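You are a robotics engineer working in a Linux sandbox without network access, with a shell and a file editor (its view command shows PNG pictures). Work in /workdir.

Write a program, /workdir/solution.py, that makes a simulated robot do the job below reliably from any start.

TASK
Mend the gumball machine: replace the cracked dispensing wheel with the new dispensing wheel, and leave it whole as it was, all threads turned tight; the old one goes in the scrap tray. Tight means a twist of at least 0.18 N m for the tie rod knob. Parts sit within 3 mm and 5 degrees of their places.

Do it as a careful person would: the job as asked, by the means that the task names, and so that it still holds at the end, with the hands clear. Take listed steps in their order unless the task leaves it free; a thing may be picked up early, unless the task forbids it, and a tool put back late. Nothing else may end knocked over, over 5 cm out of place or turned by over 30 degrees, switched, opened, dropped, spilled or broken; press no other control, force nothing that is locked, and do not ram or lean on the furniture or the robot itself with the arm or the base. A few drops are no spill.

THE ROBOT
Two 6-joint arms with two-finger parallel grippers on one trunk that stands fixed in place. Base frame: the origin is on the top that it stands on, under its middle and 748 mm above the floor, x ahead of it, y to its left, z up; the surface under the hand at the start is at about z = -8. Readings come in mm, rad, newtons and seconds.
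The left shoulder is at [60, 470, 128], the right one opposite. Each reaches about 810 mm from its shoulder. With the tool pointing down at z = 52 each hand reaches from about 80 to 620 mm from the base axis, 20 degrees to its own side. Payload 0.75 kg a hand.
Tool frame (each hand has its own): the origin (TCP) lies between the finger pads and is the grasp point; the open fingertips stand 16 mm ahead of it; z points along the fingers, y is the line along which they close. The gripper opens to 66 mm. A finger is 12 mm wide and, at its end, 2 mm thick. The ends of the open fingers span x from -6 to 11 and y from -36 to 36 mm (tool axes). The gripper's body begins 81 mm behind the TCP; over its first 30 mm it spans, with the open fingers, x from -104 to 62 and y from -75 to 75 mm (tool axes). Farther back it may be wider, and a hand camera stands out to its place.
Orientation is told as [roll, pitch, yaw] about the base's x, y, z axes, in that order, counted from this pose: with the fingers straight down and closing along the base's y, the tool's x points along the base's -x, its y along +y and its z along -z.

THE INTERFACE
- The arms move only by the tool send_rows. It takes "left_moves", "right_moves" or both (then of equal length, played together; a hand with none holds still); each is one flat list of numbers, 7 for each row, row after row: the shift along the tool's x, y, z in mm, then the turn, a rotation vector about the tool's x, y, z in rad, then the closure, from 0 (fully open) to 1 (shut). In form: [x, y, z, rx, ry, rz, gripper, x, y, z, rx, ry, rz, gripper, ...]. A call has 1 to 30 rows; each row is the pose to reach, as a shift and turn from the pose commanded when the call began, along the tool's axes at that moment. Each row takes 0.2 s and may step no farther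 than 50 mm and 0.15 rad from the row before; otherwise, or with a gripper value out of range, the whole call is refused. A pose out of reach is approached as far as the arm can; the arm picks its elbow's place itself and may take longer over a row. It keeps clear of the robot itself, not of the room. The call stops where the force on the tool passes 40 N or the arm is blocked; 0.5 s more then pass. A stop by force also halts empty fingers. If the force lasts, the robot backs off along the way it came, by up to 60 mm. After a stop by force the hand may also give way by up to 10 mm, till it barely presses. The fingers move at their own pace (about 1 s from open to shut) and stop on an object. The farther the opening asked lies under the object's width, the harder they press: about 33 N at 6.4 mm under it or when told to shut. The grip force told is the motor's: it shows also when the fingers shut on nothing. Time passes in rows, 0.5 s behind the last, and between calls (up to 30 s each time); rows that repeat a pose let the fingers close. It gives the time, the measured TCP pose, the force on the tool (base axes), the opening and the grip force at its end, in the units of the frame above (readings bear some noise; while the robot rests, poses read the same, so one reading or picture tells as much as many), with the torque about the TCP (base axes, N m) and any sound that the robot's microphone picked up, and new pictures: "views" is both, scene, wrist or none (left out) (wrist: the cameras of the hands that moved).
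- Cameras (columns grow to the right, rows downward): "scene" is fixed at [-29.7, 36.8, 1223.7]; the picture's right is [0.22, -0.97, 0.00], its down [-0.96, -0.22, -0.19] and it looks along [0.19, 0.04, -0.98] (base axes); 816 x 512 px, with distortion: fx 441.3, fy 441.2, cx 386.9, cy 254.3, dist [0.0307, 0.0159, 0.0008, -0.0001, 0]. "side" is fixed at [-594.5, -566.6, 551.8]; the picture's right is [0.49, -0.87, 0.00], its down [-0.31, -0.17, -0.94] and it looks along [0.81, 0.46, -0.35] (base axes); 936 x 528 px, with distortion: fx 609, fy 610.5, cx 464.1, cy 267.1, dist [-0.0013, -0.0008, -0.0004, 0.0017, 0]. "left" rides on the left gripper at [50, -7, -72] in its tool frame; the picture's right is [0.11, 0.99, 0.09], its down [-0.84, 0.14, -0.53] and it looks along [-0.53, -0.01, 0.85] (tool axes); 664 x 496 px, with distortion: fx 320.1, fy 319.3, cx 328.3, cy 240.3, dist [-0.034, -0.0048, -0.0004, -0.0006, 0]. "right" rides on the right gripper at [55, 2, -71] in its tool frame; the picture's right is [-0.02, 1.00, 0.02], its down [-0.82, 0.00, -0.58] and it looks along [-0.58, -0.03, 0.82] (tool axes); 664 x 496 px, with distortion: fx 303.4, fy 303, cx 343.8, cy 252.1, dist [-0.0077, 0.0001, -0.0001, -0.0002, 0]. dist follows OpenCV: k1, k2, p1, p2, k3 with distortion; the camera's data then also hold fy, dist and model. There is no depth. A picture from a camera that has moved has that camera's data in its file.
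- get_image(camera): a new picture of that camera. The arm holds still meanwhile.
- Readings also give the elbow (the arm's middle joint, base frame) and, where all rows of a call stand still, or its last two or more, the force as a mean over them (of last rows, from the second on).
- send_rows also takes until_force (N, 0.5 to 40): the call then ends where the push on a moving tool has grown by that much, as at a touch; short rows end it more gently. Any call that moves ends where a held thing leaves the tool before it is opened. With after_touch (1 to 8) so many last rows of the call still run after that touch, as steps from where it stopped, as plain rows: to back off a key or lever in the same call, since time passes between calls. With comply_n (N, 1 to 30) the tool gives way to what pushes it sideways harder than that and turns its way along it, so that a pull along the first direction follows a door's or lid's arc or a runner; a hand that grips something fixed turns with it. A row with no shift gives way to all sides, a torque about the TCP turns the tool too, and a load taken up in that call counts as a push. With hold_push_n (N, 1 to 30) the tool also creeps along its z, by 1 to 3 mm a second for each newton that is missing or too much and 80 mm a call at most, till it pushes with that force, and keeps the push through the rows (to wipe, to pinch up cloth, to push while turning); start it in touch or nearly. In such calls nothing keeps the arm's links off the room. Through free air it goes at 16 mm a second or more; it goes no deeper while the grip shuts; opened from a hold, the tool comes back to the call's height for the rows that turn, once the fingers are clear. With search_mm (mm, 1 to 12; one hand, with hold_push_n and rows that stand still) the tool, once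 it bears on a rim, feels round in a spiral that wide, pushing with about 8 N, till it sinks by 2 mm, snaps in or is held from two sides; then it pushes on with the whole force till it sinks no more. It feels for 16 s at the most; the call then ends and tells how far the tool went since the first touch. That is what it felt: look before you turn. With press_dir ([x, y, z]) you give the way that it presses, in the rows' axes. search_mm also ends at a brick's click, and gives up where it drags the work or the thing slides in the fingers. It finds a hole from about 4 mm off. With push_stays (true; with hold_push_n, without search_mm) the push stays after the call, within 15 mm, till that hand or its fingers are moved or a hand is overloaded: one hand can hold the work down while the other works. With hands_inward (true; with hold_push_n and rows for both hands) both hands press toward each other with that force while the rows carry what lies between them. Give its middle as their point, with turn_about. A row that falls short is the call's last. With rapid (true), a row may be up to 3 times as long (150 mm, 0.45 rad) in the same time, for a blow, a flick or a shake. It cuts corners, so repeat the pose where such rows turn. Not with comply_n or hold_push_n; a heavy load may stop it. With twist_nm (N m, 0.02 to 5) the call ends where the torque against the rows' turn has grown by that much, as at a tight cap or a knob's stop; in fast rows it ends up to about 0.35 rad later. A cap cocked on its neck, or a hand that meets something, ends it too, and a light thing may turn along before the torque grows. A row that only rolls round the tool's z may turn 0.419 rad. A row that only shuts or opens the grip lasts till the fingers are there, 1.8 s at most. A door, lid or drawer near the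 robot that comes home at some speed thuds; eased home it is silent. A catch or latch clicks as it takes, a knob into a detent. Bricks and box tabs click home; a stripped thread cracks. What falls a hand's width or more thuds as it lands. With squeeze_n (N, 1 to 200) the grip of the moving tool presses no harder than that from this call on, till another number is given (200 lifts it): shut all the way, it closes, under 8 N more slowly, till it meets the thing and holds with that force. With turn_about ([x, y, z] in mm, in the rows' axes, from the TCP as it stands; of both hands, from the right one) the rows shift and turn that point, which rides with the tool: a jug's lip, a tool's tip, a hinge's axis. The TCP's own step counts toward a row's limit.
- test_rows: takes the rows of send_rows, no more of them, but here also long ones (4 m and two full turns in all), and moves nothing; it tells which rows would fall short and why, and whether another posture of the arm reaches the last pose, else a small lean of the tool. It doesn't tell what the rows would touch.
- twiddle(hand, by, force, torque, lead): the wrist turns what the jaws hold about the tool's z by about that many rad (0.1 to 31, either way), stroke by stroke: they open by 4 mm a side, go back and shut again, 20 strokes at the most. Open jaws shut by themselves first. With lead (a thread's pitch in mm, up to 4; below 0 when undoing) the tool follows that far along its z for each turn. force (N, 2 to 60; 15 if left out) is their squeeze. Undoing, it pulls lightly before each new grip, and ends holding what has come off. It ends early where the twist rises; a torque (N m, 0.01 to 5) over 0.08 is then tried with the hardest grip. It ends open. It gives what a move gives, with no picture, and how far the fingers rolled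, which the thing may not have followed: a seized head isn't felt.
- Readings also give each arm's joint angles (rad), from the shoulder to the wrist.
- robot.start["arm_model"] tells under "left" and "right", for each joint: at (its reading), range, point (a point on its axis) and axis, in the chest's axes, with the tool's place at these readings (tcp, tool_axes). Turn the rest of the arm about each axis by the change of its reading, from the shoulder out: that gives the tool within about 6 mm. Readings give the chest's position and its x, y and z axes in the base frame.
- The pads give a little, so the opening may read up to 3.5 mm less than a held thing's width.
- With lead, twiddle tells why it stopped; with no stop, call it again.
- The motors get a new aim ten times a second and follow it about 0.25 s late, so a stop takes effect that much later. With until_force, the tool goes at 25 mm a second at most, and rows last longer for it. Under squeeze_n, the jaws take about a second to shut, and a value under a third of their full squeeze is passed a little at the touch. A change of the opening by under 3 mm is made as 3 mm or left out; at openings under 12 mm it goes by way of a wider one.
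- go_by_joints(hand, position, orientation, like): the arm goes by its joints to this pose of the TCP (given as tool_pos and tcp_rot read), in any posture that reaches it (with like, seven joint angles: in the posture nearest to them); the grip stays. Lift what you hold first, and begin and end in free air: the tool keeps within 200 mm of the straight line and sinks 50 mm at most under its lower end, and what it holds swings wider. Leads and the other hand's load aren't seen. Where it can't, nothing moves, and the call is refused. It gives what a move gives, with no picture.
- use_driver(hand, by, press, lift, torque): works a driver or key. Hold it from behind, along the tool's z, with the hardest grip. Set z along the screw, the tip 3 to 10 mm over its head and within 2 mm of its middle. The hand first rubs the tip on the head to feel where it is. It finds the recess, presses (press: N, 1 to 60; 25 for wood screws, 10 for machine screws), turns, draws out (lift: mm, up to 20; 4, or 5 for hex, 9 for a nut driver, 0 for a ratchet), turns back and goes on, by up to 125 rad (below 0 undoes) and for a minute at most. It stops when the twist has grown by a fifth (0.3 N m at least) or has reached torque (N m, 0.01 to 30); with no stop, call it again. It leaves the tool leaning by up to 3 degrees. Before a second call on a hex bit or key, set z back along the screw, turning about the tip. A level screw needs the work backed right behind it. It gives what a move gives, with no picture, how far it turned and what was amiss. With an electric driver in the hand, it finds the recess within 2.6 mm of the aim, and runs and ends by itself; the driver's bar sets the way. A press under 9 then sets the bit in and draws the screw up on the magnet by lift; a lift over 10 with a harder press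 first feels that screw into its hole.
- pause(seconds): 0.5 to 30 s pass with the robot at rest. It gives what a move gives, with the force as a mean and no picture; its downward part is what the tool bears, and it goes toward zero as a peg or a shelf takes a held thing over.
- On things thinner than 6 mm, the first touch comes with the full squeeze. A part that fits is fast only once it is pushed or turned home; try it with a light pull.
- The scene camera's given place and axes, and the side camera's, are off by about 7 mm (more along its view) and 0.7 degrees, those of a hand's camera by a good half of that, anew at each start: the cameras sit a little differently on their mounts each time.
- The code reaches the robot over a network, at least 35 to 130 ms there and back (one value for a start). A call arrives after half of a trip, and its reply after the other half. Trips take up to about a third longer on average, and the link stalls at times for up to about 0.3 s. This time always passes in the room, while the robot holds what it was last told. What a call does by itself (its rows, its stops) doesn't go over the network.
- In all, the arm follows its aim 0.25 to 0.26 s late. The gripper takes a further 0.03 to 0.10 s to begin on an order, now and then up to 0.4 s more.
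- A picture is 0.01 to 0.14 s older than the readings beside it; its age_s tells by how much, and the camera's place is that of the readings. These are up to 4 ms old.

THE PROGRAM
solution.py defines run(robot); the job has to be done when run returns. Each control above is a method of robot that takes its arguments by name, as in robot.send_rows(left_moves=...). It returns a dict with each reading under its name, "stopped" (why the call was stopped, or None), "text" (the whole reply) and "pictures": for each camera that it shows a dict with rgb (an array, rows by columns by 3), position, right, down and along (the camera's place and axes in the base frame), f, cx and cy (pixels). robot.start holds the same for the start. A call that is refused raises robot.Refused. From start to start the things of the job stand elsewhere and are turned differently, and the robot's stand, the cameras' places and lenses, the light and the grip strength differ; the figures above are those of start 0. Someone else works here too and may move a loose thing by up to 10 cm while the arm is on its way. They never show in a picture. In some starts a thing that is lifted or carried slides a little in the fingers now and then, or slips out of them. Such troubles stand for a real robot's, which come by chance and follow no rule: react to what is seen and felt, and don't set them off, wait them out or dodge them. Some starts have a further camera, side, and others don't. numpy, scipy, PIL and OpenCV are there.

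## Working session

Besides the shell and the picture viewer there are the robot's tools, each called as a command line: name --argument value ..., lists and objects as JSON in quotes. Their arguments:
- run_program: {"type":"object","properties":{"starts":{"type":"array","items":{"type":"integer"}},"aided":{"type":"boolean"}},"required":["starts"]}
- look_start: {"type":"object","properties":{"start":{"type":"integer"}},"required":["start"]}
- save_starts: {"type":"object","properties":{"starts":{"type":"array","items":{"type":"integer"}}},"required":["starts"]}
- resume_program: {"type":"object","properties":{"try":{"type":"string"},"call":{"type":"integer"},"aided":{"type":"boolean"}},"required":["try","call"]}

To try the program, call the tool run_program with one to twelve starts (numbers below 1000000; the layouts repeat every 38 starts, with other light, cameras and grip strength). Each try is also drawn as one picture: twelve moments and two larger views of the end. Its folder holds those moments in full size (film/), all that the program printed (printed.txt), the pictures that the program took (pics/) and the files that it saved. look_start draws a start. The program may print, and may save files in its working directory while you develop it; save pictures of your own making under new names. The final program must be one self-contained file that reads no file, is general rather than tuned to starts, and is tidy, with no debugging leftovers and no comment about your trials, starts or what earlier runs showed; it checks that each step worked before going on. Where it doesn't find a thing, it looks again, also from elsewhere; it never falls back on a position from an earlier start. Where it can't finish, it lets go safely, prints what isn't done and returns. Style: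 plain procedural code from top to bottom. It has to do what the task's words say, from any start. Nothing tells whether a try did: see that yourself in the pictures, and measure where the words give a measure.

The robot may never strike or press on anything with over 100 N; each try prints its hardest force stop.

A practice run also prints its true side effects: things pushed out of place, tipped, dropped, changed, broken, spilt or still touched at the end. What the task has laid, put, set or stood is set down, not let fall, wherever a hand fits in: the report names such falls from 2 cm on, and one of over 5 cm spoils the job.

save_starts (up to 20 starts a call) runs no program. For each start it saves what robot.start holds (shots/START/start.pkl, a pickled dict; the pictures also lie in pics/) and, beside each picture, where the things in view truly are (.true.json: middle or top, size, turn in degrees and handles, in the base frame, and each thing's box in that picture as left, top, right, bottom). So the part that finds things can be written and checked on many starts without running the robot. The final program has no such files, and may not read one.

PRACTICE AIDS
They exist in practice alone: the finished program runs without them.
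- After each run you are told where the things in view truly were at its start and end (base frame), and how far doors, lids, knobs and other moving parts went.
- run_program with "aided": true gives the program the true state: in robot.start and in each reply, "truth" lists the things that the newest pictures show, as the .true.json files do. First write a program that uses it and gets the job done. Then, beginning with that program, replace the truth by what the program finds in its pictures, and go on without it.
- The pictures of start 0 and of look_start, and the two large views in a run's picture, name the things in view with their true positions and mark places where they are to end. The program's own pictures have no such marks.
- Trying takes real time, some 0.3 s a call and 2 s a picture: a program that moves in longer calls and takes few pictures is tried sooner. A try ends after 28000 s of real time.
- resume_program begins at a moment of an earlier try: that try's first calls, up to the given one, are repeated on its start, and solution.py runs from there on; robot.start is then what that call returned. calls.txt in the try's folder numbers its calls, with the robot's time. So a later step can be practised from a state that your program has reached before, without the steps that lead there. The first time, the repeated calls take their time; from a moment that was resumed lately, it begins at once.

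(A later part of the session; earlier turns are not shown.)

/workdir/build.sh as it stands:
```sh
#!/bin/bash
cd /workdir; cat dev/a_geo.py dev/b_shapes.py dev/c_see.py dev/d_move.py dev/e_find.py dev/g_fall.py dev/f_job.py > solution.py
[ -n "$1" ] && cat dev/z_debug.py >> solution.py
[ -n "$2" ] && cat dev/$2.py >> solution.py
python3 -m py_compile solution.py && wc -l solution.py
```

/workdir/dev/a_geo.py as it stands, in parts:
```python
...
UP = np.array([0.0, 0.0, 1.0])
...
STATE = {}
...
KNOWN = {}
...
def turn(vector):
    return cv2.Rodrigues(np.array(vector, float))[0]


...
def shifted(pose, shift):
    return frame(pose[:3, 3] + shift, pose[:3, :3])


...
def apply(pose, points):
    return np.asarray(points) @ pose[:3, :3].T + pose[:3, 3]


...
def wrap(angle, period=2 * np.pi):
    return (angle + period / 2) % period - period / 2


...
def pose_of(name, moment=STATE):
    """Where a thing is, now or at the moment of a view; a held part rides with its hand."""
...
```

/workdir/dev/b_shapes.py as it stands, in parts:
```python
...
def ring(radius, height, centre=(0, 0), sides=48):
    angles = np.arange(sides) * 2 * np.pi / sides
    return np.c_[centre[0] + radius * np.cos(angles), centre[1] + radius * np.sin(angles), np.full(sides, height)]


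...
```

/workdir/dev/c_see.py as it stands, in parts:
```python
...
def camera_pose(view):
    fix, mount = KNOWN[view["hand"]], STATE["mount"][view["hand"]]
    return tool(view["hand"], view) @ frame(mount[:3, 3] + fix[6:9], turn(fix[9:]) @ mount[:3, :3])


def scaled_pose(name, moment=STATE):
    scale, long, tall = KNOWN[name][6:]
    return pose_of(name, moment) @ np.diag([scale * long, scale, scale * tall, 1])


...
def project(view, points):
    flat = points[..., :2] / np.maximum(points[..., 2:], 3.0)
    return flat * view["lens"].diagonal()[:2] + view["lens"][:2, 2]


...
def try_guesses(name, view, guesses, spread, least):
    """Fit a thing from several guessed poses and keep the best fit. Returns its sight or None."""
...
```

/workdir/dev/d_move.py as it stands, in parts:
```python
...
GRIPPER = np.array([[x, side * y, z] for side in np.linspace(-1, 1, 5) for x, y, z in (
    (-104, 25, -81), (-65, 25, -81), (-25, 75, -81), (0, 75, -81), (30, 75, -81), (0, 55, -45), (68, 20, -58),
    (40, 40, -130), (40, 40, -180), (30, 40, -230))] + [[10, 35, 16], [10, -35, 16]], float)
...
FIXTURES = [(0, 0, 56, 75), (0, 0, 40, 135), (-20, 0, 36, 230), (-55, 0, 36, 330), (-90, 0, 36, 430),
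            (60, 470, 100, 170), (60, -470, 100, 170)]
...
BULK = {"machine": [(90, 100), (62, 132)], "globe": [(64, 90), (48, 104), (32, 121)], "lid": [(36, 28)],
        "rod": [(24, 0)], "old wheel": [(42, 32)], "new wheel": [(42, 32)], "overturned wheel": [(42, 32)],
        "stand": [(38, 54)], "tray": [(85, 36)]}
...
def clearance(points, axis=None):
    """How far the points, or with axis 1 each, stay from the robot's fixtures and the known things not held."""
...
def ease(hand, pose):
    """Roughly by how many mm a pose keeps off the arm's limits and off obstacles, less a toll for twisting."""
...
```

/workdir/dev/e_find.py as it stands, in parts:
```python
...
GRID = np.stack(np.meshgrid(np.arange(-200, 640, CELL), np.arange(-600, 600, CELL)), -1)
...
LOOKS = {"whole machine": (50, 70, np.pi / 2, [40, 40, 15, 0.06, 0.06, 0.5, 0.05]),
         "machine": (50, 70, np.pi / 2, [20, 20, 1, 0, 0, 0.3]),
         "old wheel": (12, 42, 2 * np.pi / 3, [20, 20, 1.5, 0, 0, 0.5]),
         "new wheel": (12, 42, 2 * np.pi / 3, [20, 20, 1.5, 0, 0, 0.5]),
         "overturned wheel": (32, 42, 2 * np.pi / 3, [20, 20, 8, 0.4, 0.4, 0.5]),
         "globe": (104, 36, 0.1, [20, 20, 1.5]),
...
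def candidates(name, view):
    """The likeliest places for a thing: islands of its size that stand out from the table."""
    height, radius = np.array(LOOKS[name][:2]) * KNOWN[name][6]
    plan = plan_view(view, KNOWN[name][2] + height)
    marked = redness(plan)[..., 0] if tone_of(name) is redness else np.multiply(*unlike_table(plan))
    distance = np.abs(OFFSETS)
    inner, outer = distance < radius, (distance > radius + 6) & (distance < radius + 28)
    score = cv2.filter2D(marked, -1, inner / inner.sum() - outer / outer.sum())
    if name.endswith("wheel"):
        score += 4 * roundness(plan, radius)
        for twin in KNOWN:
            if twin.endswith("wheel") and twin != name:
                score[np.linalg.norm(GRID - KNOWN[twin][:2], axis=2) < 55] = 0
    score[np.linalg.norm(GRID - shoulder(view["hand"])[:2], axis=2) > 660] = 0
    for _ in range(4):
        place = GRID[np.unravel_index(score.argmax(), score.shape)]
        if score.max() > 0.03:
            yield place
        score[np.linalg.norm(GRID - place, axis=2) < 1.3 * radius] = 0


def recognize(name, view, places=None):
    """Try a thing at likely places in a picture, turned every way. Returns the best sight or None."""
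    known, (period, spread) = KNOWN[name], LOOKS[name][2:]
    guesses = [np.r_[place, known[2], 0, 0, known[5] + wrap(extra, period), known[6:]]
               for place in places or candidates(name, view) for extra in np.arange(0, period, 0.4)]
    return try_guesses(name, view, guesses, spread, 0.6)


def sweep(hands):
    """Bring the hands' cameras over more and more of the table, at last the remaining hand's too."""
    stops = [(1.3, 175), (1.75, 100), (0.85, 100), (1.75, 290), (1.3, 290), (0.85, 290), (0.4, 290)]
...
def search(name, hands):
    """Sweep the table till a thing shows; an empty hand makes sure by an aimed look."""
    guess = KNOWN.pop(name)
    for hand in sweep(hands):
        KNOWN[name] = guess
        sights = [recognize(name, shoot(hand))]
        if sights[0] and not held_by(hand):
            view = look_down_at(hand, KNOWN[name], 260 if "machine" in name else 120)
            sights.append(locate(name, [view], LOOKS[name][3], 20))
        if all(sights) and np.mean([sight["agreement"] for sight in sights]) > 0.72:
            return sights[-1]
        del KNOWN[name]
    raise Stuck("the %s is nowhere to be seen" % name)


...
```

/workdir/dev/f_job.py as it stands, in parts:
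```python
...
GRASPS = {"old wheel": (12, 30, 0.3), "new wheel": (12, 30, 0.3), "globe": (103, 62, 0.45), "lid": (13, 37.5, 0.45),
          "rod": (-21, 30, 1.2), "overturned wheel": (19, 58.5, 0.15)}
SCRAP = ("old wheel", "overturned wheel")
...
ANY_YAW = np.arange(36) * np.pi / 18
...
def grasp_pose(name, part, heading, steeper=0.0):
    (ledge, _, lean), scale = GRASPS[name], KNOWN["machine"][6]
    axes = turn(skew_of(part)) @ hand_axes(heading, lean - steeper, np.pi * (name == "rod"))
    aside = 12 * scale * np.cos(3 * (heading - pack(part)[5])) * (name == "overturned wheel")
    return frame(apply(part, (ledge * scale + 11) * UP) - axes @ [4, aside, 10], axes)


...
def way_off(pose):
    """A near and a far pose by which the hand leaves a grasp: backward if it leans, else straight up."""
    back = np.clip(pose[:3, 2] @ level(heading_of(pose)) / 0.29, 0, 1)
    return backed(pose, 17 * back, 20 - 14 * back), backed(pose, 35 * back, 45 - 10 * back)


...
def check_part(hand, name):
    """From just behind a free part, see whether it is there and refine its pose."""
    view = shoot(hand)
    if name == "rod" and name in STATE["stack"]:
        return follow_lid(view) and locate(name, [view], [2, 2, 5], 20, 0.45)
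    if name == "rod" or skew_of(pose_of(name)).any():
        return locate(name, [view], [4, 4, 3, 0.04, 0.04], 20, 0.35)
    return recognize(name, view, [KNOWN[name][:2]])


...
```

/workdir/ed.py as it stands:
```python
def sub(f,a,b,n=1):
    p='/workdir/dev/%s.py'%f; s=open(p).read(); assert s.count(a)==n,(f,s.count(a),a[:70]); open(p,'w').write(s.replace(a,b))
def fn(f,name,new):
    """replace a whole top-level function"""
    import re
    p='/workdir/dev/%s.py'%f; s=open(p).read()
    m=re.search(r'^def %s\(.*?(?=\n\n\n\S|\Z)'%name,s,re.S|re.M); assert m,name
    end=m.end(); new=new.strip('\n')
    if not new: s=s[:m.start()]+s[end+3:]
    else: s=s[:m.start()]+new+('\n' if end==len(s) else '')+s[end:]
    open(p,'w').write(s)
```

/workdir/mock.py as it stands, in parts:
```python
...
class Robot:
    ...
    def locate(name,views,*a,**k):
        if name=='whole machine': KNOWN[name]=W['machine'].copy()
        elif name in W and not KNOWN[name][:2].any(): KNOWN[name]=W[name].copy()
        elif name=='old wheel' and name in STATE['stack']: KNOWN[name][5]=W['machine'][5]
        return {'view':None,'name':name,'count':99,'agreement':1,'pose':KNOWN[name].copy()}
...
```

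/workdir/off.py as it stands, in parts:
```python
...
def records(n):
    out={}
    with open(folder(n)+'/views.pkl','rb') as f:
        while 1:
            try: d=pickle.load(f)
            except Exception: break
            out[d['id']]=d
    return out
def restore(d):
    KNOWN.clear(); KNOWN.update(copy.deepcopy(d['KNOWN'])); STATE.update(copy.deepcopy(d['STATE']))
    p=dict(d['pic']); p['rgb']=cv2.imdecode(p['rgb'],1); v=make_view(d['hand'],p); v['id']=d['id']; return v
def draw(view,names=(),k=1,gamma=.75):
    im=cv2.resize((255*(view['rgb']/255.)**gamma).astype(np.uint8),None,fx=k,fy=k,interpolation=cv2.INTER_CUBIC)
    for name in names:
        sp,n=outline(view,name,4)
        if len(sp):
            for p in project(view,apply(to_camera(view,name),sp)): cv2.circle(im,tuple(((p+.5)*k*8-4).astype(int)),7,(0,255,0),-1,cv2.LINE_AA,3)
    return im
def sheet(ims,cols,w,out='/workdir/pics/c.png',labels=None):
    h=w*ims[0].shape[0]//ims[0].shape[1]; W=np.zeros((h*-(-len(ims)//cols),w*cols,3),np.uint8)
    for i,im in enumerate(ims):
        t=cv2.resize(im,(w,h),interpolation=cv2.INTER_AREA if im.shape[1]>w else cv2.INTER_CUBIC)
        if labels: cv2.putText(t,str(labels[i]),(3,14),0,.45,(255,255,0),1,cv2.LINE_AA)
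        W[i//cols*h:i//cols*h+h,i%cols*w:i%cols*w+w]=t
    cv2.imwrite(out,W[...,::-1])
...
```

resume_program --try "033_start42" --call 327 --aided true

```text
start 42: the program ran to its end; ended at 561 s after 53 calls; force stops 0; side effects: gum wheel old was dropped, not set down; picture: runs/037_start42/film.png
truly, at the start (base frame, mm): new dispensing wheel middle [42.0, -194.0, 12.0], turned 17.0 degrees; machine globe middle [156.0, 1.0, 159.0], turned -92.0 degrees; machine lid middle [156.0, 1.0, 222.0], turned -92.0 degrees; tie rod knob middle [156.0, 1.0, 183.0], turned -92.0 degrees; cracked dispensing wheel middle [155.0, 1.0, 102.0], turned -92.0 degrees; gum scrap top [196.0, -267.0, 0.0], turned -86.0 degrees; machine leaflet middle [425.0, -311.0, 132.0], turned -83.0 degrees; scrap tray middle [196.0, -267.0, 13.0], turned -86.0 degrees
truly, at the end (base frame, mm): new dispensing wheel middle [42.0, -194.0, 12.0], turned 17.0 degrees; machine globe middle [419.0, 214.0, 55.0], turned -40.0 degrees; machine lid middle [97.0, 180.0, 10.0], turned -79.0 degrees; tie rod knob middle [147.0, 334.0, 81.0], turned 100.0 degrees; cracked dispensing wheel middle [171.0, -129.0, 17.0], turned 71.0 degrees; gum scrap top [196.0, -270.0, 0.0], turned -86.0 degrees; machine leaflet middle [425.0, -311.0, 132.0], turned -83.0 degrees; machine body middle [152.0, 2.0, 59.0], turned -91.0 degrees; scrap tray middle [196.0, -270.0, 13.0], turned -86.0 degrees
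CRASH ight"], KNOWN["machine"][6])
    ~~~~~~~~~~~~^^^^^^^^^^^^^^^^^^^^^^^^^^^^^^^^^^^^^^^^^^^^^^^^^^^^
  File "solution.py", line 817, in search_table
    return search(name, hands)
  File "solution.py", line 1713, in outer
    r = inner(*a, **k)
  File "solution.py", line 811, in search
    raise Stuck("the %s is nowhere to be seen" % name)
<run_path>.Stuck: the overturned wheel is nowhere to be seen
```

```bash
cd /workdir && grep -E "recognize|locate" runs/037_start42/log.txt | cut -c1-200; cat > ov2.py <<'E'
import sys,time
from off import *
N='overturned wheel'; ims=[];lab=[]
run=sys.argv[1]
R=records(run)
for i,d in R.items():
        t=d['truth'].get('cracked dispensing wheel')
        if not(t and t['tilt']>60) or d['hand']!='right': continue
        v=restore(d)
        p=project(v,apply(np.linalg.inv(camera_pose(v)),t['centre'])).astype(int)*3
        im=np.pad(draw(v,[],3),((150,150),(150,150),(0,0)))
        p=np.clip(p,0,[im.shape[1]-300,im.shape[0]-300]); ims.append(im[p[1]:p[1]+300,p[0]:p[0]+300]); lab.append(i)
sheet(ims,9,170,labels=lab)
E
python ov2.py 037_start42
```

```text
 475.0 #328    recognize(overturned wheel v328) -> sight(0.71 n31) [185.3 117.4 7.7 | -13.4 4.3 -11.1 | 0.959 1.00 1.00] ERR [ 15.4 250.    5.6] yaw 71.0 tilt 144
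 478.2 #330    locate(overturned wheel v330  20) -> sight(0.55 n40) [176.2 72.6 3.1 | -36.9 13.9 -10.4 | 0.959 1.00 1.00] ERR [  8.7 210.7  -2. ] yaw 71.0 tilt 144
 481.2 #332    recognize(overturned wheel v332) -> sight(0.71 n59) [-1.0 3.4 -0.9 | -6.0 2.0 65.9 | 0.959 1.00 1.00] ERR [-171.5  134.    -2.6] yaw 71.0 tilt 144
 484.4 #334    locate(overturned wheel v334  20) -> sight(0.66 n68) [-0.1 -17.7 -4.7 | -25.8 0.5 62.6 | 0.959 1.00 1.00] ERR [-171.   117.9   -7.9] yaw 71.0 tilt 144
 487.7 #336    recognize(overturned wheel v336) -> sight(0.63 n81) [391.7 -463.2 -7.3 | -12.0 6.2 36.1 | 0.959 1.00 1.00] ERR [ 222.3 -331.    -9.4] yaw 71.0 tilt 144
 492.3 #338    locate(overturned wheel v338  20) -> sight(0.61 n77) [387.5 -464.6 -7.9 | -21.4 7.2 39.8 | 0.959 1.00 1.00] ERR [ 218.4 -330.   -10.7] yaw 71.0 tilt 144
 500.1 #341    recognize(overturned wheel v341) -> sight(0.70 n57) [0.4 -11.3 -3.4 | -18.5 0.4 17.6 | 0.959 1.00 1.00] ERR [-170.5  122.6   -5.8] yaw 71.0 tilt 144
 502.3 #343    locate(overturned wheel v343  20) -> sight(0.59 n66) [1.8 -17.8 -2.1 | -24.5 -1.7 21.4 | 0.959 1.00 1.00] ERR [-169.7  117.6   -5.1] yaw 71.0 tilt 144
 504.7 #345    recognize(overturned wheel v345) -> sight(0.69 n36) [98.8 149.4 -3.7 | 1.0 8.5 63.9 | 0.959 1.00 1.00] ERR [-69.9 278.1  -5.5] yaw 71.0 tilt 144
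 507.3 #347    locate(overturned wheel v347  20) -> None [98.8 149.4 -3.7 | 1.0 8.5 63.9 | 0.959 1.00 1.00] ERR [-69.9 278.1  -5.5] yaw 71.0 tilt 144
 510.2 #349    recognize(overturned wheel v349) -> None [0.0 0.0 -2.3 | 0.0 0.0 0.0 | 0.959 1.00 1.00] ERR [-171.  129.   -4.] yaw 71.0 tilt 144
 513.1 #351    recognize(overturned wheel v351) -> sight(0.63 n67) [583.8 -357.7 -6.8 | -2.1 -6.1 -61.3 | 0.959 1.00 1.00] ERR [ 411.2 -228.1   -8.5] yaw 71.0 tilt 144
 515.8 #353    locate(overturned wheel v353  20) -> None [583.8 -357.7 -6.8 | -2.1 -6.1 -61.3 | 0.959 1.00 1.00] ERR [ 411.2 -228.1   -8.5] yaw 71.0 tilt 144
 515.8 #354    recognize(overturned wheel v354) -> sight(0.63 n60) [511.5 173.4 -3.2 | -1.9 -2.8 5.6 | 0.959 1.00 1.00] ERR [339.7 302.9  -4.9] yaw 71.0 tilt 144
 520.0 #356    locate(overturned wheel v356  20) -> None [511.5 173.4 -3.2 | -1.9 -2.8 5.6 | 0.959 1.00 1.00] ERR [339.7 302.9  -4.9] yaw 71.0 tilt 144
 523.9 #358    recognize(overturned wheel v358) -> sight(0.83 n46) [-2.0 -4.7 -1.5 | 4.0 1.9 35.3 | 0.959 1.00 1.00] ERR [-172.5  123.2   -3.2] yaw 71.0 tilt 144
 527.1 #360    locate(overturned wheel v360  20) -> sight(0.54 n63) [-12.9 4.2 -2.9 | 17.2 2.6 34.5 | 0.959 1.00 1.00] ERR [-183.2  128.6   -5.2] yaw 71.0 tilt 144
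 530.5 #362    recognize(overturned wheel v362) -> sight(0.73 n28) [607.2 487.5 -7.9 | -4.6 22.6 74.2 | 0.959 1.00 1.00] ERR [442.1 617.7 -10.8] yaw 71.0 tilt 144
 534.5 #364    locate(overturned wheel v364  20) -> sight(0.70 n28) [608.8 495.6 -7.3 | -1.8 45.2 68.0 | 0.959 1.00 1.00] ERR [448.7 625.1 -13.5] yaw 71.0 tilt 144
 539.6 #366    recognize(overturned wheel v366) -> sight(0.69 n52) [-0.7 10.2 -4.3 | 17.7 0.8 1.9 | 0.959 1.00 1.00] ERR [-171.5  134.6   -6.6] yaw 71.0 tilt 144
 541.9 #368    locate(overturned wheel v368  20) -> sight(0.59 n51) [0.7 19.8 -4.7 | 33.2 -1.5 7.9 | 0.959 1.00 1.00] ERR [-170.7  140.4   -8.8] yaw 71.0 tilt 144
 544.0 #370    recognize(overturned wheel v370) -> sight(0.62 n91) [504.2 200.6 -7.0 | -0.8 -2.9 -18.0 | 0.959 1.00 1.00] ERR [332.4 329.8  -8.7] yaw 71.0 tilt 144
 548.0 #372    locate(overturned wheel v372  20) -> None [504.2 200.6 -7.0 | -0.8 -2.9 -18.0 | 0.959 1.00 1.00] ERR [332.4 329.8  -8.7] yaw 71.0 tilt 144
 550.1 #374    recognize(overturned wheel v374) -> sight(0.65 n80) [110.1 190.0 -7.5 | 0.5 -15.3 32.1 | 0.959 1.00 1.00] ERR [-65.  318.8  -9.7] yaw 71.0 tilt 144
 553.3 #376    locate(overturned wheel v376  20) -> None [110.1 190.0 -7.5 | 0.5 -15.3 32.1 | 0.959 1.00 1.00] ERR [-65.  318.8  -9.7] yaw 71.0 tilt 144
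 556.5 #378    recognize(overturned wheel v378) -> sight(0.67 n54) [218.9 -163.8 -2.4 | 13.5 2.8 21.1 | 0.959 1.00 1.00] ERR [ 48.6 -38.4  -4.5] yaw 71.0 tilt 144
 560.8 #380    locate(overturned wheel v380  20) -> None [218.9 -163.8 -2.4 | 13.5 2.8 21.1 | 0.959 1.00 1.00] ERR [ 48.6 -38.4  -4.5] yaw 71.0 tilt 144
```

View /workdir/pics/c.png

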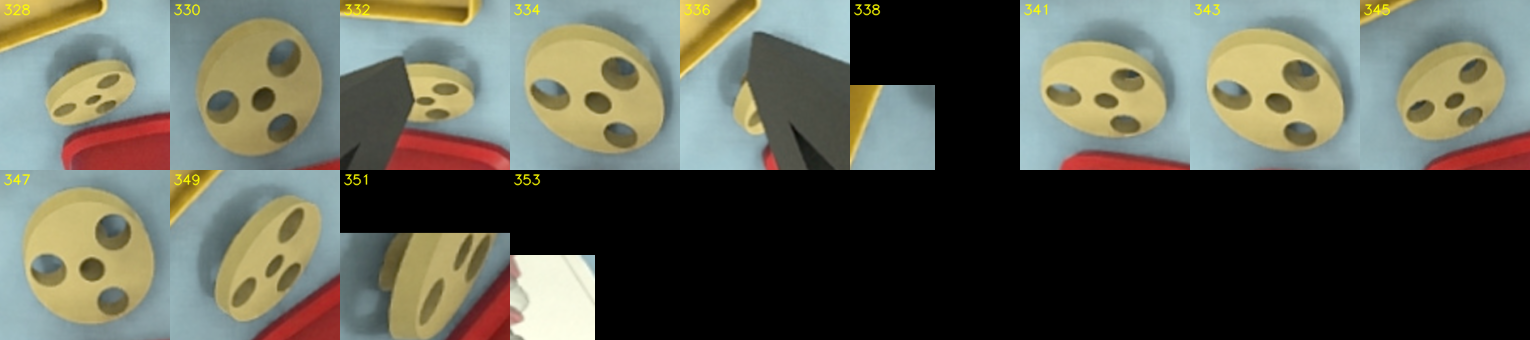

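```bash
cd /workdir && cat > p14.py <<'E'
from ed import *
fn('e_find','recognize','''
def recognize(name, view, places=None):
    """Try a thing at likely places in a picture, turned every way. Returns the best sight or None."""
    known, (height, _, period, spread) = KNOWN[name], LOOKS[name]
    leans = [(0, 0, 0), *ring(0.55, 8, sides=6)] if name == "overturned wheel" else [(0, 0, 0)]
    guesses = [np.r_[place - height * turn([*tilt, 0])[:2, 2], known[2] + rise, tilt, known[5] + extra, known[6:]]
               for place in places or candidates(name, view) for *tilt, rise in leans
               for extra in wrap(np.arange(0, period, 0.4), period)]
    return try_guesses(name, view, guesses, spread, 0.6)
''')
sub('e_find','''        for twin in KNOWN:
            if twin.endswith("wheel") and twin != name:
                score[np.linalg.norm(GRID - KNOWN[twin][:2], axis=2) < 55] = 0
''','''        for taken in FIXTURES[:1] + [KNOWN[thing] for thing in BULK if thing in KNOWN and thing not in (name, "tray")]:
            score[np.linalg.norm(GRID - taken[:2], axis=2) < 55] = 0
''')
E
python p14.py; cat > ov.py <<'E'
import sys,time
from off import *
N='overturned wheel'
for run,lo,hi in (('037_start42',0,360),('034_start43',295,314),('034_start45',243,254)):
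    R=records(run)
    for i,d in R.items():
        t=d['truth'].get('cracked dispensing wheel')
        if not(t and t['tilt']>60 and lo<=i<hi): continue
        v=restore(d); KNOWN.pop('old wheel',None); v['stack']=STATE['stack']=[]
        KNOWN[N]=np.array([0,0,STATE['table'],0,0,0,KNOWN['machine'][6],1,1.])
        t0=time.time(); s=recognize(N,v)
        print(run,i,d['hand'],'%.1fs'%(time.time()-t0),s and '%.2f n%d'%(s['agreement'],s['count']),s and apply(scaled_pose(N),16*UP)-t['centre'],s and round(180-np.degrees(np.hypot(*KNOWN[N][3:5]))),t['tilt'])
E
python ov.py
```

```text
037_start42 328 right 4.8s 0.76 n34 [ 14.95 248.73   6.42] 166 144
037_start42 330 right 4.8s 0.85 n110 [-0.41 -1.03  2.7 ] 144 144
037_start42 332 right 4.7s 0.84 n31 [ 38.87 227.    12.31] 159 144
037_start42 334 right 4.8s 0.89 n118 [-1.63 -1.22  2.73] 144 144
037_start42 336 right 4.9s 0.69 n54 [ 259.29 -324.34    4.75] 145 144
037_start42 338 right 5.2s 0.67 n58 [ 434.75 -348.43    3.03] 168 144
037_start42 341 right 5.4s 0.88 n91 [-1.33 -2.26  1.83] 144 144
037_start42 343 right 5.5s 0.89 n108 [-1.99 -1.31  2.3 ] 144 144
037_start42 345 right 5.2s 0.67 n43 [ 21.87 218.78   5.75] 148 144
037_start42 347 right 5.6s 0.88 n113 [-1.4  -1.43  2.73] 144 144
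037_start42 349 right 5.5s 0.76 n45 [ 19.52 154.24  -7.8 ] 138 144
037_start42 351 right 5.5s 0.65 n43 [ 337.77 -229.53    2.1 ] 140 144
037_start42 353 right 5.3s 0.60 n86 [ 309.46 -210.72    0.41] 149 144
037_start42 354 left 5.2s 0.73 n27 [-41.07 224.    -5.66] 132 144
037_start42 356 left 5.5s 0.75 n44 [ 24.66 212.87  -3.61] 136 144
037_start42 358 left 5.0s 0.79 n33 [ 5.85 18.36  9.18] 152 144
034_start43 295 right 5.4s 0.77 n30 [108.23 -52.87   7.83] 155 159
034_start43 297 right 5.4s 0.74 n38 [-79.32 247.89  10.38] 151 159
034_start43 299 right 5.3s 0.89 n61 [-3.25 -1.62  3.48] 158 159
034_start43 301 right 5.6s 0.92 n89 [-2.5   0.84  3.49] 159 159
034_start43 303 right 5.5s 0.94 n122 [-2.69  3.12  2.36] 159 159
034_start43 305 right 5.5s 0.87 n116 [-0.79  2.51  2.83] 159 159
034_start43 307 right 5.5s 0.94 n89 [-1.52  1.45  3.44] 159 159
034_start43 309 right 5.4s 0.93 n82 [-1.67 -0.94  4.12] 159 159
034_start43 311 right 5.9s 0.92 n90 [-1.49  1.4   3.59] 159 159
034_start43 313 right 5.6s 0.93 n105 [-2.15 -2.    2.61] 159 159
034_start45 243 right 5.1s 0.96 n67 [-1.24 -0.68  4.96] 180 180
034_start45 245 right 5.3s 0.92 n89 [-0.96  1.73  2.55] 179 180
034_start45 247 right 5.4s 0.94 n65 [-2.65 -1.75  4.51] 179 180
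034_start45 249 right 5.5s 0.94 n104 [-2.8   2.27  2.82] 180 180
034_start45 251 right 5.3s 0.77 n35 [  86.34 -164.1     0.66] 112 180
034_start45 253 right 5.3s 0.92 n97 [-2.77  0.36  3.22] 179 180
```

```bash
cd /workdir && cat > p15.py <<'E'
from ed import *
sub('e_find','''    guess = KNOWN.pop(name)
''','''    guess, least = KNOWN.pop(name), 0.8 if name == "overturned wheel" else 0.72
''')
sub('e_find','''for sight in sights]) > 0.72:''','''for sight in sights]) > least:''')
sub('f_job','''        return locate(name, [view], [4, 4, 3, 0.04, 0.04], 20, 0.35)''','''        return locate(name, [view], [4, 4, 3, 0.04, 0.04, 0.1 * (name == "overturned wheel")], 20, 0.35)''')
E
python p15.py; python resume.py 033_start42 327 body2
```

```text
1822 solution.py
```

resume_program --try "033_start42" --call 327 --aided true

```text
start 42: the program ran to its end; ended at 575 s after 57 calls; force stops 0; side effects: none; picture: runs/038_start42/film.png
truly, at the start (base frame, mm): new dispensing wheel middle [42.0, -194.0, 12.0], turned 17.0 degrees; machine globe middle [156.0, 1.0, 159.0], turned -92.0 degrees; machine lid middle [156.0, 1.0, 222.0], turned -92.0 degrees; tie rod knob middle [156.0, 1.0, 183.0], turned -92.0 degrees; cracked dispensing wheel middle [155.0, 1.0, 102.0], turned -92.0 degrees; gum scrap top [196.0, -267.0, 0.0], turned -86.0 degrees; machine leaflet middle [425.0, -311.0, 132.0], turned -83.0 degrees; scrap tray middle [196.0, -267.0, 13.0], turned -86.0 degrees
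truly, at the end (base frame, mm): new dispensing wheel middle [42.0, -194.0, 12.0], turned 17.0 degrees; machine globe middle [419.0, 214.0, 55.0], turned -40.0 degrees; machine lid middle [97.0, 180.0, 10.0], turned -79.0 degrees; tie rod knob middle [147.0, 334.0, 81.0], turned 100.0 degrees; cracked dispensing wheel middle [194.0, -270.0, 16.0], turned 111.0 degrees; gum scrap top [196.0, -270.0, 0.0], turned -86.0 degrees; scrap tray middle [196.0, -270.0, 13.0], turned -86.0 degrees; machine body middle [169.0, 23.0, 59.0], turned -89.0 degrees; machine leaflet middle [425.0, -311.0, 132.0], turned -83.0 degrees
```

```bash
cd /workdir && cut -c1-190 runs/038_start42/log.txt | head -90
```

```text
 475.0 #327  search(overturned wheel )
 475.0 #328    recognize(overturned wheel v328) -> sight(0.73 n37) [198.9 97.0 11.5 | 4.5 34.4 42.9 | 0.959 1.00 1.00] ERR [ 36.6 224.9   7.1] yaw 71.0 tilt 144
 475.0 #328    travel(right P[ 150.5 -100.9  330. ] h1.33 l0.12)
 482.8 #329      . r n9 P[ 153.  -101.6  334.6] h1.32 l0.12 F[-0.1, -5.6, -4.8] T[0.03, 0.02, 0.08] gap 65.6 gf 0 
 482.8 #330    locate(overturned wheel v330  20) -> sight(0.55 n53) [183.1 58.2 7.5 | -17.5 32.1 34.1 | 0.959 1.00 1.00] ERR [ 20.1 191.6   2.9] yaw 71.0 tilt 144
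 482.8 #330    travel(right P[  29.  -297.8  330. ] h1.75 l0.11)
 485.7 #331      . r n11 P[  30.9 -297.2  328.5] h1.75 l0.10 F[0.7, 3.0, 2.8] T[0.05, 0.05, -0.03] gap 65.6 gf 0 
 485.7 #332    recognize(overturned wheel v332) -> sight(0.70 n54) [161.3 -127.6 5.1 | 26.0 -4.7 -61.0 | 0.959 1.00 1.00] ERR [-10.9  -5.3   1.8] yaw 71.0 tilt 144
 485.7 #332    travel(right P[ 127.3 -242.6  330. ] h1.28 l0.12)
 494.1 #333      . r n12 P[ 124.8 -244.1  329.6] h1.30 l0.12 F[-1.9, -2.1, -2.2] T[-0.07, 0.01, -0.01] gap 65.6 gf 0 
 494.1 #334    locate(overturned wheel v334  20) -> sight(0.56 n88) [160.9 -121.7 9.8 | 36.8 8.2 -65.6 | 0.959 1.00 1.00] ERR [-8.  -1.9  4.9] yaw 71.0 tilt 144
 494.1 #334    travel(right P[ 175.7 -338.5  330. ] h0.85 l0.11)
 496.3 #335      . r n7 P[ 174.8 -338.6  329.3] h0.85 l0.11 F[1.9, 2.3, 2.0] T[0.05, -0.08, 0.01] gap 65.6 gf 0 
 496.3 #336    recognize(overturned wheel v336) -> sight(0.73 n48) [419.8 -448.8 10.0 | -17.1 26.6 30.4 | 0.959 1.00 1.00] ERR [ 255.6 -315.4    6.1] yaw 71.0 tilt 144
 496.3 #336    travel(right P[ 300.  -455.9  330. ] h0.06 l0.12)
 505.4 #337      . r n16 P[ 300.9 -457.4  329.7] h0.05 l0.12 F[-1.3, 0.0, -1.8] T[-0.02, 0.07, 0.06] gap 65.6 gf 0 
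 505.4 #338    locate(overturned wheel v338  20) -> sight(0.53 n62) [412.4 -446.4 11.7 | -16.8 30.8 39.8 | 0.959 1.00 1.00] ERR [ 249.1 -313.2    7.3] yaw 71.0 tilt 144
 505.4 #338    travel(right P[   8.5 -184.6  330. ] h1.75 l0.12)
 512.1 #339      . r n30 P[  56.  -185.   326.6] h1.58 l0.11 F[-0.1, -3.0, -4.1] T[0.06, 0.04, 0.08] gap 65.6 gf 0 
 513.5 #340      . r n4 P[   9.1 -181.4  327.2] h1.75 l0.11 F[1.8, -3.1, -3.2] T[0.05, -0.04, -0.05] gap 65.6 gf 0 
 513.5 #341    recognize(overturned wheel v341) -> sight(0.82 n94) [173.5 -138.9 6.9 | -32.6 -15.3 15.8 | 0.959 1.00 1.00] ERR [-1.3 -1.8  2.4] yaw 71.0 tilt 144
 513.5 #341    travel(right P[ 134.7 -252.5  330. ] h1.24 l0.12)
 521.1 #342      . r n8 P[ 133.1 -253.6  326.6] h1.24 l0.12 F[0.5, 3.7, 1.9] T[0.08, 0.02, -0.03] gap 65.6 gf 0 
 521.1 #343    locate(overturned wheel v343  20) -> sight(0.89 n63) [174.1 -138.5 6.4 | -32.4 -15.4 15.8 | 0.959 1.00 1.00] ERR [-0.8 -1.4  1.9] yaw 71.0 tilt 144
 521.1 #343  search -> sight(0.89 n63) 
 521.1 #343  sight_machine(right)
 521.1 #344    watch_machine(left) -> sight(0.93 n72) [158.1 0.4 -2.0 | 0.0 0.0 -1.1 | 0.959 1.00 1.00]
 521.1 #344    travel(right P[147.4 -37.5 184.7] h1.37 l0.30)
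 524.0 #345      . r n10 P[149.9 -39.6 178.6] h1.36 l0.28 F[0.4, -5.0, -1.5] T[-0.06, 0.03, 0.05] gap 65.6 gf 0 
 524.0 #346    locate(machine v346  20) -> sight(0.95 n302) [157.9 0.2 -1.8 | 0.0 0.0 -1.5 | 0.959 1.00 1.00]
 524.0 #346  transfer(right overturned wheel )
 524.0 #346    take(right overturned wheel)
 524.0 #346      travel(right P[ 136.3 -145.    80.5] h0.56 l0.78)
 529.2 #347        . r n22 P[ 135.5 -143.8   78.7] h0.56 l0.78 F[0.6, 0.6, 1.0] T[-0.07, -0.01, 0.06] gap 65.6 gf 0 
 529.2 #348      locate(overturned wheel v348  20 0.35) -> sight(0.95 n186) [173.9 -137.8 5.6 | -32.3 -15.1 15.8 | 0.959 1.00 1.00] ERR [-0.9 -0.7  1.1] yaw 71.0 tilt 144
 529.2 #348      settle(right P[ 162.1 -117.5   57.7] h0.55 l0.78 2.00)
 531.2 #349        . r n6 P[ 145.  -123.    56.6] h0.59 l0.79 F[-9.8, -21.9, 10.8] T[0.84, 0.15, 1.12] gap 62.5 gf 0 
 532.4 #350        . r n3 P[ 160.1 -115.5   53.2] h0.57 l0.76 F[-8.8, -11.9, -0.4] T[0.13, -0.07, 0.86] gap 64.6 gf 0 
 533.1 #351        . r n1 P[ 165.3 -115.8   55.8] h0.55 l0.78 F[-5.3, -8.6, -1.5] T[0.07, -0.03, 0.48] gap 65.0 gf 0 
 533.9 #352        . r n1 P[ 165.8 -116.1   56.4] h0.55 l0.78 F[-6.6, 3.2, -2.4] T[-0.09, -0.1, 0.65] gap 65.6 gf 0 
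 534.9 #353        . r n1 P[ 166.2 -116.9   57.4] h0.55 l0.79 F[-4.2, 3.7, -2.4] T[0.08, -0.07, 0.34] gap 65.6 gf 0 
 535.6 #354        . r n1 P[ 166.1 -118.1   58.6] h0.55 l0.79 F[-2.0, 4.1, -2.3] T[-0.01, -0.04, 0.25] gap 65.6 gf 0 
 535.6 #354      settle(right P[ 166.1 -125.9   44.7] h0.55 l0.78 1.10 5.00)
 537.0 #355        . r n4 P[ 167.5 -124.9   47.8] h0.54 l0.77 F[0.0, 0.6, 1.9] T[0.08, -0.04, 0.18] gap 65.6 gf 0 
 537.9 #356        . r n1 P[ 167.9 -126.3   45.6] h0.55 l0.78 F[0.1, 0.6, 1.2] T[0.03, 0.01, -0.09] gap 65.6 gf 0 
 538.7 #357        . r n1 P[ 167.9 -126.7   44.7] h0.55 l0.78 F[0.0, -5.3, 1.3] T[0.06, -0.07, 0.04] gap 65.6 gf 0 
 539.5 #358        . r n1 P[ 167.5 -126.2   44.7] h0.55 l0.78 F[0.9, -3.7, 0.3] T[0.08, -0.02, 0.01] gap 65.6 gf 0 
 540.3 #359        . r n1 P[ 167.5 -127.9   44. ] h0.55 l0.78 F[0.9, 1.3, 1.0] T[-0.04, -0.05, -0.01] gap 65.6 gf 0 
 541.0 #360        . r n1 P[ 165.3 -125.7   44.4] h0.56 l0.78 F[0.5, -2.9, -1.4] T[-0.06, 0.04, -0.04] gap 65.6 gf 0 
 546.6 #361      . r n1 P[ 165.4 -124.1   45.5] h0.56 l0.78 F[-1.1, -1.6, 0.3] T[0.01, 0.03, 0.03] gap 55.3 gf 28 
 546.6 #361    take -> True 
 546.6 #361    lift(right overturned wheel)
 547.8 #362      . r n3 P[ 165.2 -124.8   56.8] h0.56 l0.78 F[0.9, -0.1, -4.3] T[0.09, 0.0, 0.0] gap 55.3 gf 28 
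 547.8 #362    into_tray(right overturned wheel)
 547.8 #362      put(right overturned wheel    8 )
 547.8 #362        travel(right P[ 200.1 -276.1   95.5] h0.87 l0.41)
 552.7 #363          . r n21 P[ 197.9 -278.7   96.3] h0.86 l0.41 F[1.4, -0.9, 1.2] T[-0.01, -0.01, 0.01] gap 55.2 gf 28 
 552.7 #363        settle(right P[ 200.1 -276.1   95.5] h0.87 l0.41 6.00)
 552.7 #364        locate(overturned wheel v364  20 0.45 ) -> sight(0.90 n304) [188.6 -269.8 54.9 | 3.9 -0.5 45.3 | 0.959 1.00 1.00] ERR [-1.5 -1.8  1.2] yaw 106.0 tilt 176
 552.7 #364        locate(overturned wheel v364  20 0.45 ) -> sight(0.90 n305) [188.6 -269.7 54.8 | 3.9 -0.5 45.3 | 0.959 1.00 1.00] ERR [-1.5 -1.8  1.1] yaw 106.0 tilt 176
 552.7 #364        locate(overturned wheel v364  20 0.45 ) -> sight(0.89 n305) [188.6 -269.7 54.8 | 3.9 -0.5 45.3 | 0.959 1.00 1.00] ERR [-1.6 -1.8  1.1] yaw 106.0 tilt 176
 552.7 #364        locate(tray v364  20) -> sight(0.98 n127) [193.5 -272.4 -2.3 | 0.0 0.0 -86.5 | 0.981 1.06 0.99] ERR [-2.5 -2.4  1.3] yaw -86.0 tilt 0
 552.7 #364        settle(right P[ 203.7 -277.8   94.6] h0.96 l0.35 3.00 5.00 [15.84 12.45 38.55])
 554.1 #365          . r n2 P[ 200.8 -277.9   91.4] h0.95 l0.35 F[-3.2, -1.8, -1.6] T[0.07, -0.01, -0.04] gap 55.2 gf 28 
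 554.9 #366          . r n1 P[ 204.  -277.4   95.3] h0.96 l0.34 F[-0.8, -1.6, -2.1] T[0.03, -0.03, 0.03] gap 55.2 gf 28 
 554.9 #366        settle(right P[ 203.7 -277.8   85.6] h0.96 l0.35 0.80 5.00 [15.84 12.45 38.55])
 555.9 #367          . r n2 P[ 205.1 -276.6   87.4] h0.96 l0.35 F[-0.3, 0.9, 1.4] T[-0.07, 0.03, 0.01] gap 55.2 gf 28 
 556.6 #368          . r n1 P[ 204.  -278.3   84.8] h0.96 l0.35 F[2.8, 2.2, -0.6] T[0.0, 0.05, 0.08] gap 55.2 gf 28 
 557.4 #369        . r n1 P[ 204.1 -278.    82.3] h0.95 l0.36 F[0.5, -0.7, 2.6] T[-0.06, 0.08, -0.01] gap 55.2 gf 28 
 558.2 #370        . r n1 P[ 203.6 -278.4   79.3] h0.95 l0.35 F[0.9, 0.6, 1.8] T[-0.07, 0.04, 0.05] gap 55.2 gf 28 
 559.0 #371        . r n1 P[ 202.5 -277.6   75. ] h0.96 l0.35 F[0.4, 0.7, 1.4] T[-0.04, 0.01, -0.04] gap 55.2 gf 28 
 559.8 #372        . r n1 P[ 203.2 -277.8   71.2] h0.96 l0.35 F[-0.5, 0.6, 1.6] T[-0.06, 0.01, -0.04] gap 55.2 gf 28 
 560.5 #373        . r n1 P[ 203.5 -278.3   67.5] h0.96 l0.35 F[0.2, 0.1, 2.1] T[-0.07, 0.03, 0.04] gap 55.2 gf 28 
 562.1 #374        . r n5 P[ 204.2 -277.6   48.4] h0.95 l0.35 F[2.0, -0.7, 2.2] T[-0.05, 0.04, 0.01] gap 55.1 gf 28 
 562.9 #375        . r n1 P[ 202.4 -278.    44.6] h0.95 l0.35 F[-0.6, 0.5, 2.4] T[-0.07, 0.04, -0.03] gap 55.1 gf 28 
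 563.7 #376        . r n1 P[ 203.5 -276.1   43.1] h0.96 l0.36 F[-2.3, -1.1, 11.3] T[-0.21, 0.33, -0.07] gap 55.1 gf 27 
 564.5 #377        . r n1 P[ 203.9 -275.9   43. ] h0.95 l0.36 F[-3.1, -3.0, 14.9] T[-0.36, 0.43, 0.03] gap 55.1 gf 28 
 565.3 #378        . r n1 P[ 203.3 -277.2   43. ] h0.95 l0.35 F[-0.5, -0.1, 1.3] T[0.02, 0.03, 0.0] gap 55.1 gf 28 
 566.2 #379        . r n1 P[ 202.3 -276.6   42.9] h0.96 l0.35 F[0.6, 1.7, 0.6] T[-0.04, -0.01, -0.01] gap 66.0 gf 0 
 568.4 #380        . r n8 P[ 181.4 -306.2   76.2] h0.96 l0.35 F[-0.6, 2.2, 0.1] T[0.01, -0.06, -0.02] gap 66.0 gf 0 
 568.4 #381      recognize(overturned wheel v381 ) -> sight(1.00 n205) [192.3 -271.5 1.3 | -0.0 -0.0 49.9 | 0.959 1.00 1.00] ERR [-1.7 -1.4  0.6] yaw 111.0 tilt 180
 568.4 #381      sight_tray(right)
 568.4 #381        travel(right P[ 172.  -292.5  201. ] h0.98 l0.00)
 572.7 #382          . r n9 P[ 171.4 -293.7  199.8] h0.97 l0.01 F[-0.2, -2.4, -1.6] T[0.08, -0.02, 0.09] gap 66.0 gf 0 
 572.7 #383        locate(tray v383  28 0.60) -> sight(0.98 n157) [193.4 -272.3 -2.3 | 0.0 0.0 -86.5 | 0.989 1.06 1.00] ERR [-2.6 -2.3  1.4] yaw -86.0 tilt 0
 572.7 #383    into_tray -> True 
 572.7 #383  travel(right P[  95.8 -298.7  330. ] h1.37 l0.12)
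 575.1 #384    . r n8 P[  95.5 -298.7  331. ] h1.36 l0.11 F[0.4, -0.5, -3.6] T[0.08, -0.06, -0.03] gap 66.0 gf 0 
 575.1 #384  END
```

```bash
cd /workdir && cat > ea.py <<'E'
from off import *
R=records(sys.argv[1]); v=restore(R[int(sys.argv[2])]); name='overturned wheel'; hand='right'
print(KNOWN[name])
for h in KNOWN[name][5] + ANY_YAW[::6]:
    row=[]
    for st in (-.5,-.25,0,.25,.5):
        pose=grasp_pose(name,pose_of(name),h,st)
        row.append('%4.0f/%4.0f/%4.0f c%3.0f l%.2f'%(*[ease(hand,n) for n in (pose, way_off(pose)[1], shifted(pose, 15 * UP))],clearance(apply(pose,GRIPPER[GRIPPER[:,2]<0])),np.arccos(-pose[2,2])))
    print('%.2f'%h,' | '.join(row))
E
python ea.py 038_start42 346; python off.py 038_start42 3 520 348:overturned_wheel 364:overturned_wheel 381:overturned_wheel
```

```text
[ 174.05 -138.5     6.44   -0.56   -0.27    0.28    0.96    1.      1.  ]
0.28  -24/  10/ -20 c-20 l0.94 |  -30/   2/ -25 c-24 l0.78 | -100/ -22/-100 c-37 l0.66 | -100/ -20/-100 c-41 l0.62 | -100/ -28/-100 c-40 l0.65
1.32   -7/  29/   3 c -6 l0.41 | -100/   9/ -21 c-30 l0.40 | -100/ -19/-100 c-47 l0.52 | -100/-100/-100 c-63 l0.70 | -100/-100/-100 c-71 l0.92
2.37  -18/  11/  -3 c -9 l0.21 |  -36/   1/ -29 c-28 l0.28 | -100/ -17/ -38 c-35 l0.49 | -100/-100/-100 c-46 l0.72 | -100/-100/-100 c-52 l0.96
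3.42 -100/ -31/-100 c-43 l0.79 | -100/-100/-100 c-40 l0.67 | -100/-100/-100 c-40 l0.62 | -100/-100/-100 c-38 l0.65 | -100/-100/-100 c-25 l0.76
4.46 -100/-100/-100 c-56 l1.19 | -100/-100/-100 c-59 l0.96 | -100/-100/-100 c-58 l0.75 | -100/-100/-100 c-41 l0.55 | -100/-100/-100 c-23 l0.41
5.51 -100/-100/-100 c-77 l1.25 | -100/-100/-100 c-54 l1.01 | -100/-100/-100 c-42 l0.77 | -100/-100/-100 c-41 l0.53 | -100/-100/-100 c-21 l0.32
```

View /workdir/pics/c.png

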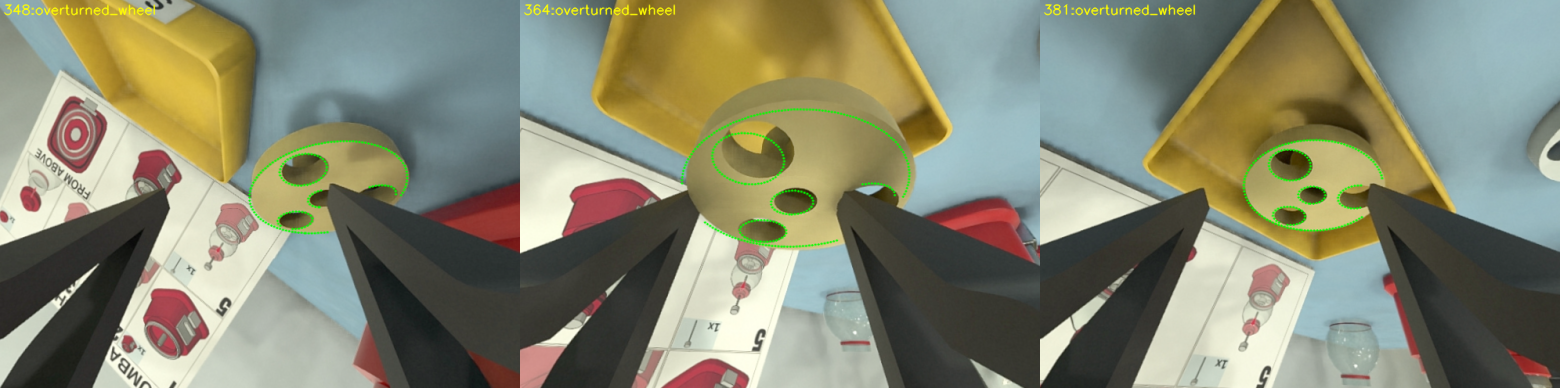

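```bash
cd /workdir && python - <<'E'
from ed import *
sub('f_job','"overturned wheel": (19, 58.5, 0.15)','"overturned wheel": (19, 58.5, 0.4)')
E
python resume.py 033_start42 327 body2
```

```text
1822 solution.py
```

resume_program --try "033_start42" --call 327 --aided true

```text
start 42: the program ran to its end; ended at 599 s after 48 calls; force stops 1, the hardest at 48 N; side effects: gum wheel old was dropped, not set down; picture: runs/039_start42/film.png
truly, at the start (base frame, mm): new dispensing wheel middle [42.0, -194.0, 12.0], turned 17.0 degrees; machine globe middle [156.0, 1.0, 159.0], turned -92.0 degrees; machine lid middle [156.0, 1.0, 222.0], turned -92.0 degrees; tie rod knob middle [156.0, 1.0, 183.0], turned -92.0 degrees; cracked dispensing wheel middle [155.0, 1.0, 102.0], turned -92.0 degrees; gum scrap top [196.0, -267.0, 0.0], turned -86.0 degrees; machine leaflet middle [425.0, -311.0, 132.0], turned -83.0 degrees; scrap tray middle [196.0, -267.0, 13.0], turned -86.0 degrees
truly, at the end (base frame, mm): new dispensing wheel middle [42.0, -194.0, 12.0], turned 17.0 degrees; machine globe middle [419.0, 214.0, 55.0], turned -40.0 degrees; machine lid middle [97.0, 180.0, 10.0], turned -79.0 degrees; tie rod knob middle [147.0, 334.0, 81.0], turned 100.0 degrees; cracked dispensing wheel middle [171.0, -129.0, 17.0], turned 71.0 degrees; gum scrap top [196.0, -270.0, 0.0], turned -86.0 degrees; machine body middle [152.0, 2.0, 59.0], turned -91.0 degrees; scrap tray middle [196.0, -270.0, 13.0], turned -86.0 degrees; machine leaflet middle [425.0, -311.0, 132.0], turned -83.0 degrees
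CRASH 
  File "solution.py", line 1217, in take
    travel(hand, way_off(grasp_pose(name, pose_of(name), *approach))[1])
    ~~~~~~^^^^^^^^^^^^^^^^^^^^^^^^^^^^^^^^^^^^^^^^^^^^^^^^^^^^^^^^^^^^^^
  File "solution.py", line 1714, in outer
    r = inner(*a, **k)
  File "solution.py", line 671, in travel
    raise Stuck("the %s arm finds no free way" % hand)
<run_path>.Stuck: the right arm finds no free way
```

```bash
cd /workdir && sed -n '/take(right/,/put(right/p' runs/039_start42/log.txt | cut -c1-170; python resume.py 034_start43 295 body2
```

```text
 593.9 #374    take(right overturned wheel)
 593.9 #374      travel(right P[ 154.6 -131.5   81.7] h0.47 l0.90)
 599.3 #375        . r n22 P[ 153.3 -132.4  116.9] h0.46 l0.90 F[0.2, 0.8, -0.8] T[0.09, 0.0, -0.03] gap 65.6 gf 0 !! ['stopped in row 22 (right hand): the force on the t
 599.3 #375  Traceback (most recent call last):
  File "solution.py", line 1819, in run
    mend([""] * 6)
    ~~~~^^^^^^^^^^
  File "solution.py", line 1804, in mend
    trial(todo)
    ~~~~~^^^^^^
  File "solution.py", line 1796, in trial
    transfer("right", "overturned wheel", into_tray)
    ~~~~~~~~^^^^^^^^^^^^^^^^^^^^^^^^^^^^^^^^^^^^^^^^
  File "solution.py", line 1714, in outer
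    r = inner(*a, **k)
  File "solution.py", line 1392, in transfer
    if take(hand, name):
       ~~~~^^^^^^^^^^^^
  File "solution.py", line 1714, in outer
    r = inner(*a, **k)
  File "solution.py", line 1217, in take
    travel(hand, way_off(grasp_pose(name, pose_of(name), *approach))[1])
    ~~~~~~^^^^^^^^^^^^^^^^^^^^^^^^^^^^^^^^^^^^^^^^^^^^^^^^^^^^^^^^^^^^^^
  File "solution.py", line 1714, in outer
    r = inner(*a, **k)
  File "solution.py", line 671, in travel
    raise Stuck("the %s arm finds no free way" % hand)
<run_path>.Stuck: the right arm finds no free way

 599.3 #375  END
1822 solution.py
```

resume_program --try "034_start43" --call 295 --aided true

```text
start 43: the program ran to its end; ended at 500 s after 47 calls; force stops 0; side effects: none; picture: runs/040_start43/film.png
truly, at the start (base frame, mm): new dispensing wheel middle [30.0, -311.0, 7.0], turned -4.0 degrees; machine globe middle [170.0, -22.0, 158.0], turned -83.0 degrees; machine lid middle [170.0, -22.0, 224.0], turned -83.0 degrees; tie rod knob middle [170.0, -22.0, 183.0], turned -83.0 degrees; cracked dispensing wheel middle [170.0, -22.0, 99.0], turned -83.0 degrees; gum scrap top [229.0, -268.0, -5.0], turned -90.0 degrees; machine leaflet middle [433.0, -250.0, 125.0], turned -75.0 degrees; scrap tray middle [229.0, -268.0, 8.0], turned -90.0 degrees
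truly, at the end (base frame, mm): new dispensing wheel middle [30.0, -311.0, 7.0], turned -4.0 degrees; machine globe middle [340.0, 113.0, 51.0], turned 108.0 degrees; machine lid middle [303.0, 322.0, 5.0], turned -22.0 degrees; tie rod knob middle [138.0, 297.0, 78.0], turned 85.0 degrees; cracked dispensing wheel middle [230.0, -267.0, 11.0], turned 116.0 degrees; gum scrap top [228.0, -271.0, -5.0], turned -91.0 degrees; scrap tray middle [228.0, -271.0, 8.0], turned -91.0 degrees; machine body middle [163.0, -26.0, 55.0], turned -83.0 degrees; machine leaflet middle [433.0, -250.0, 125.0], turned -75.0 degrees
```

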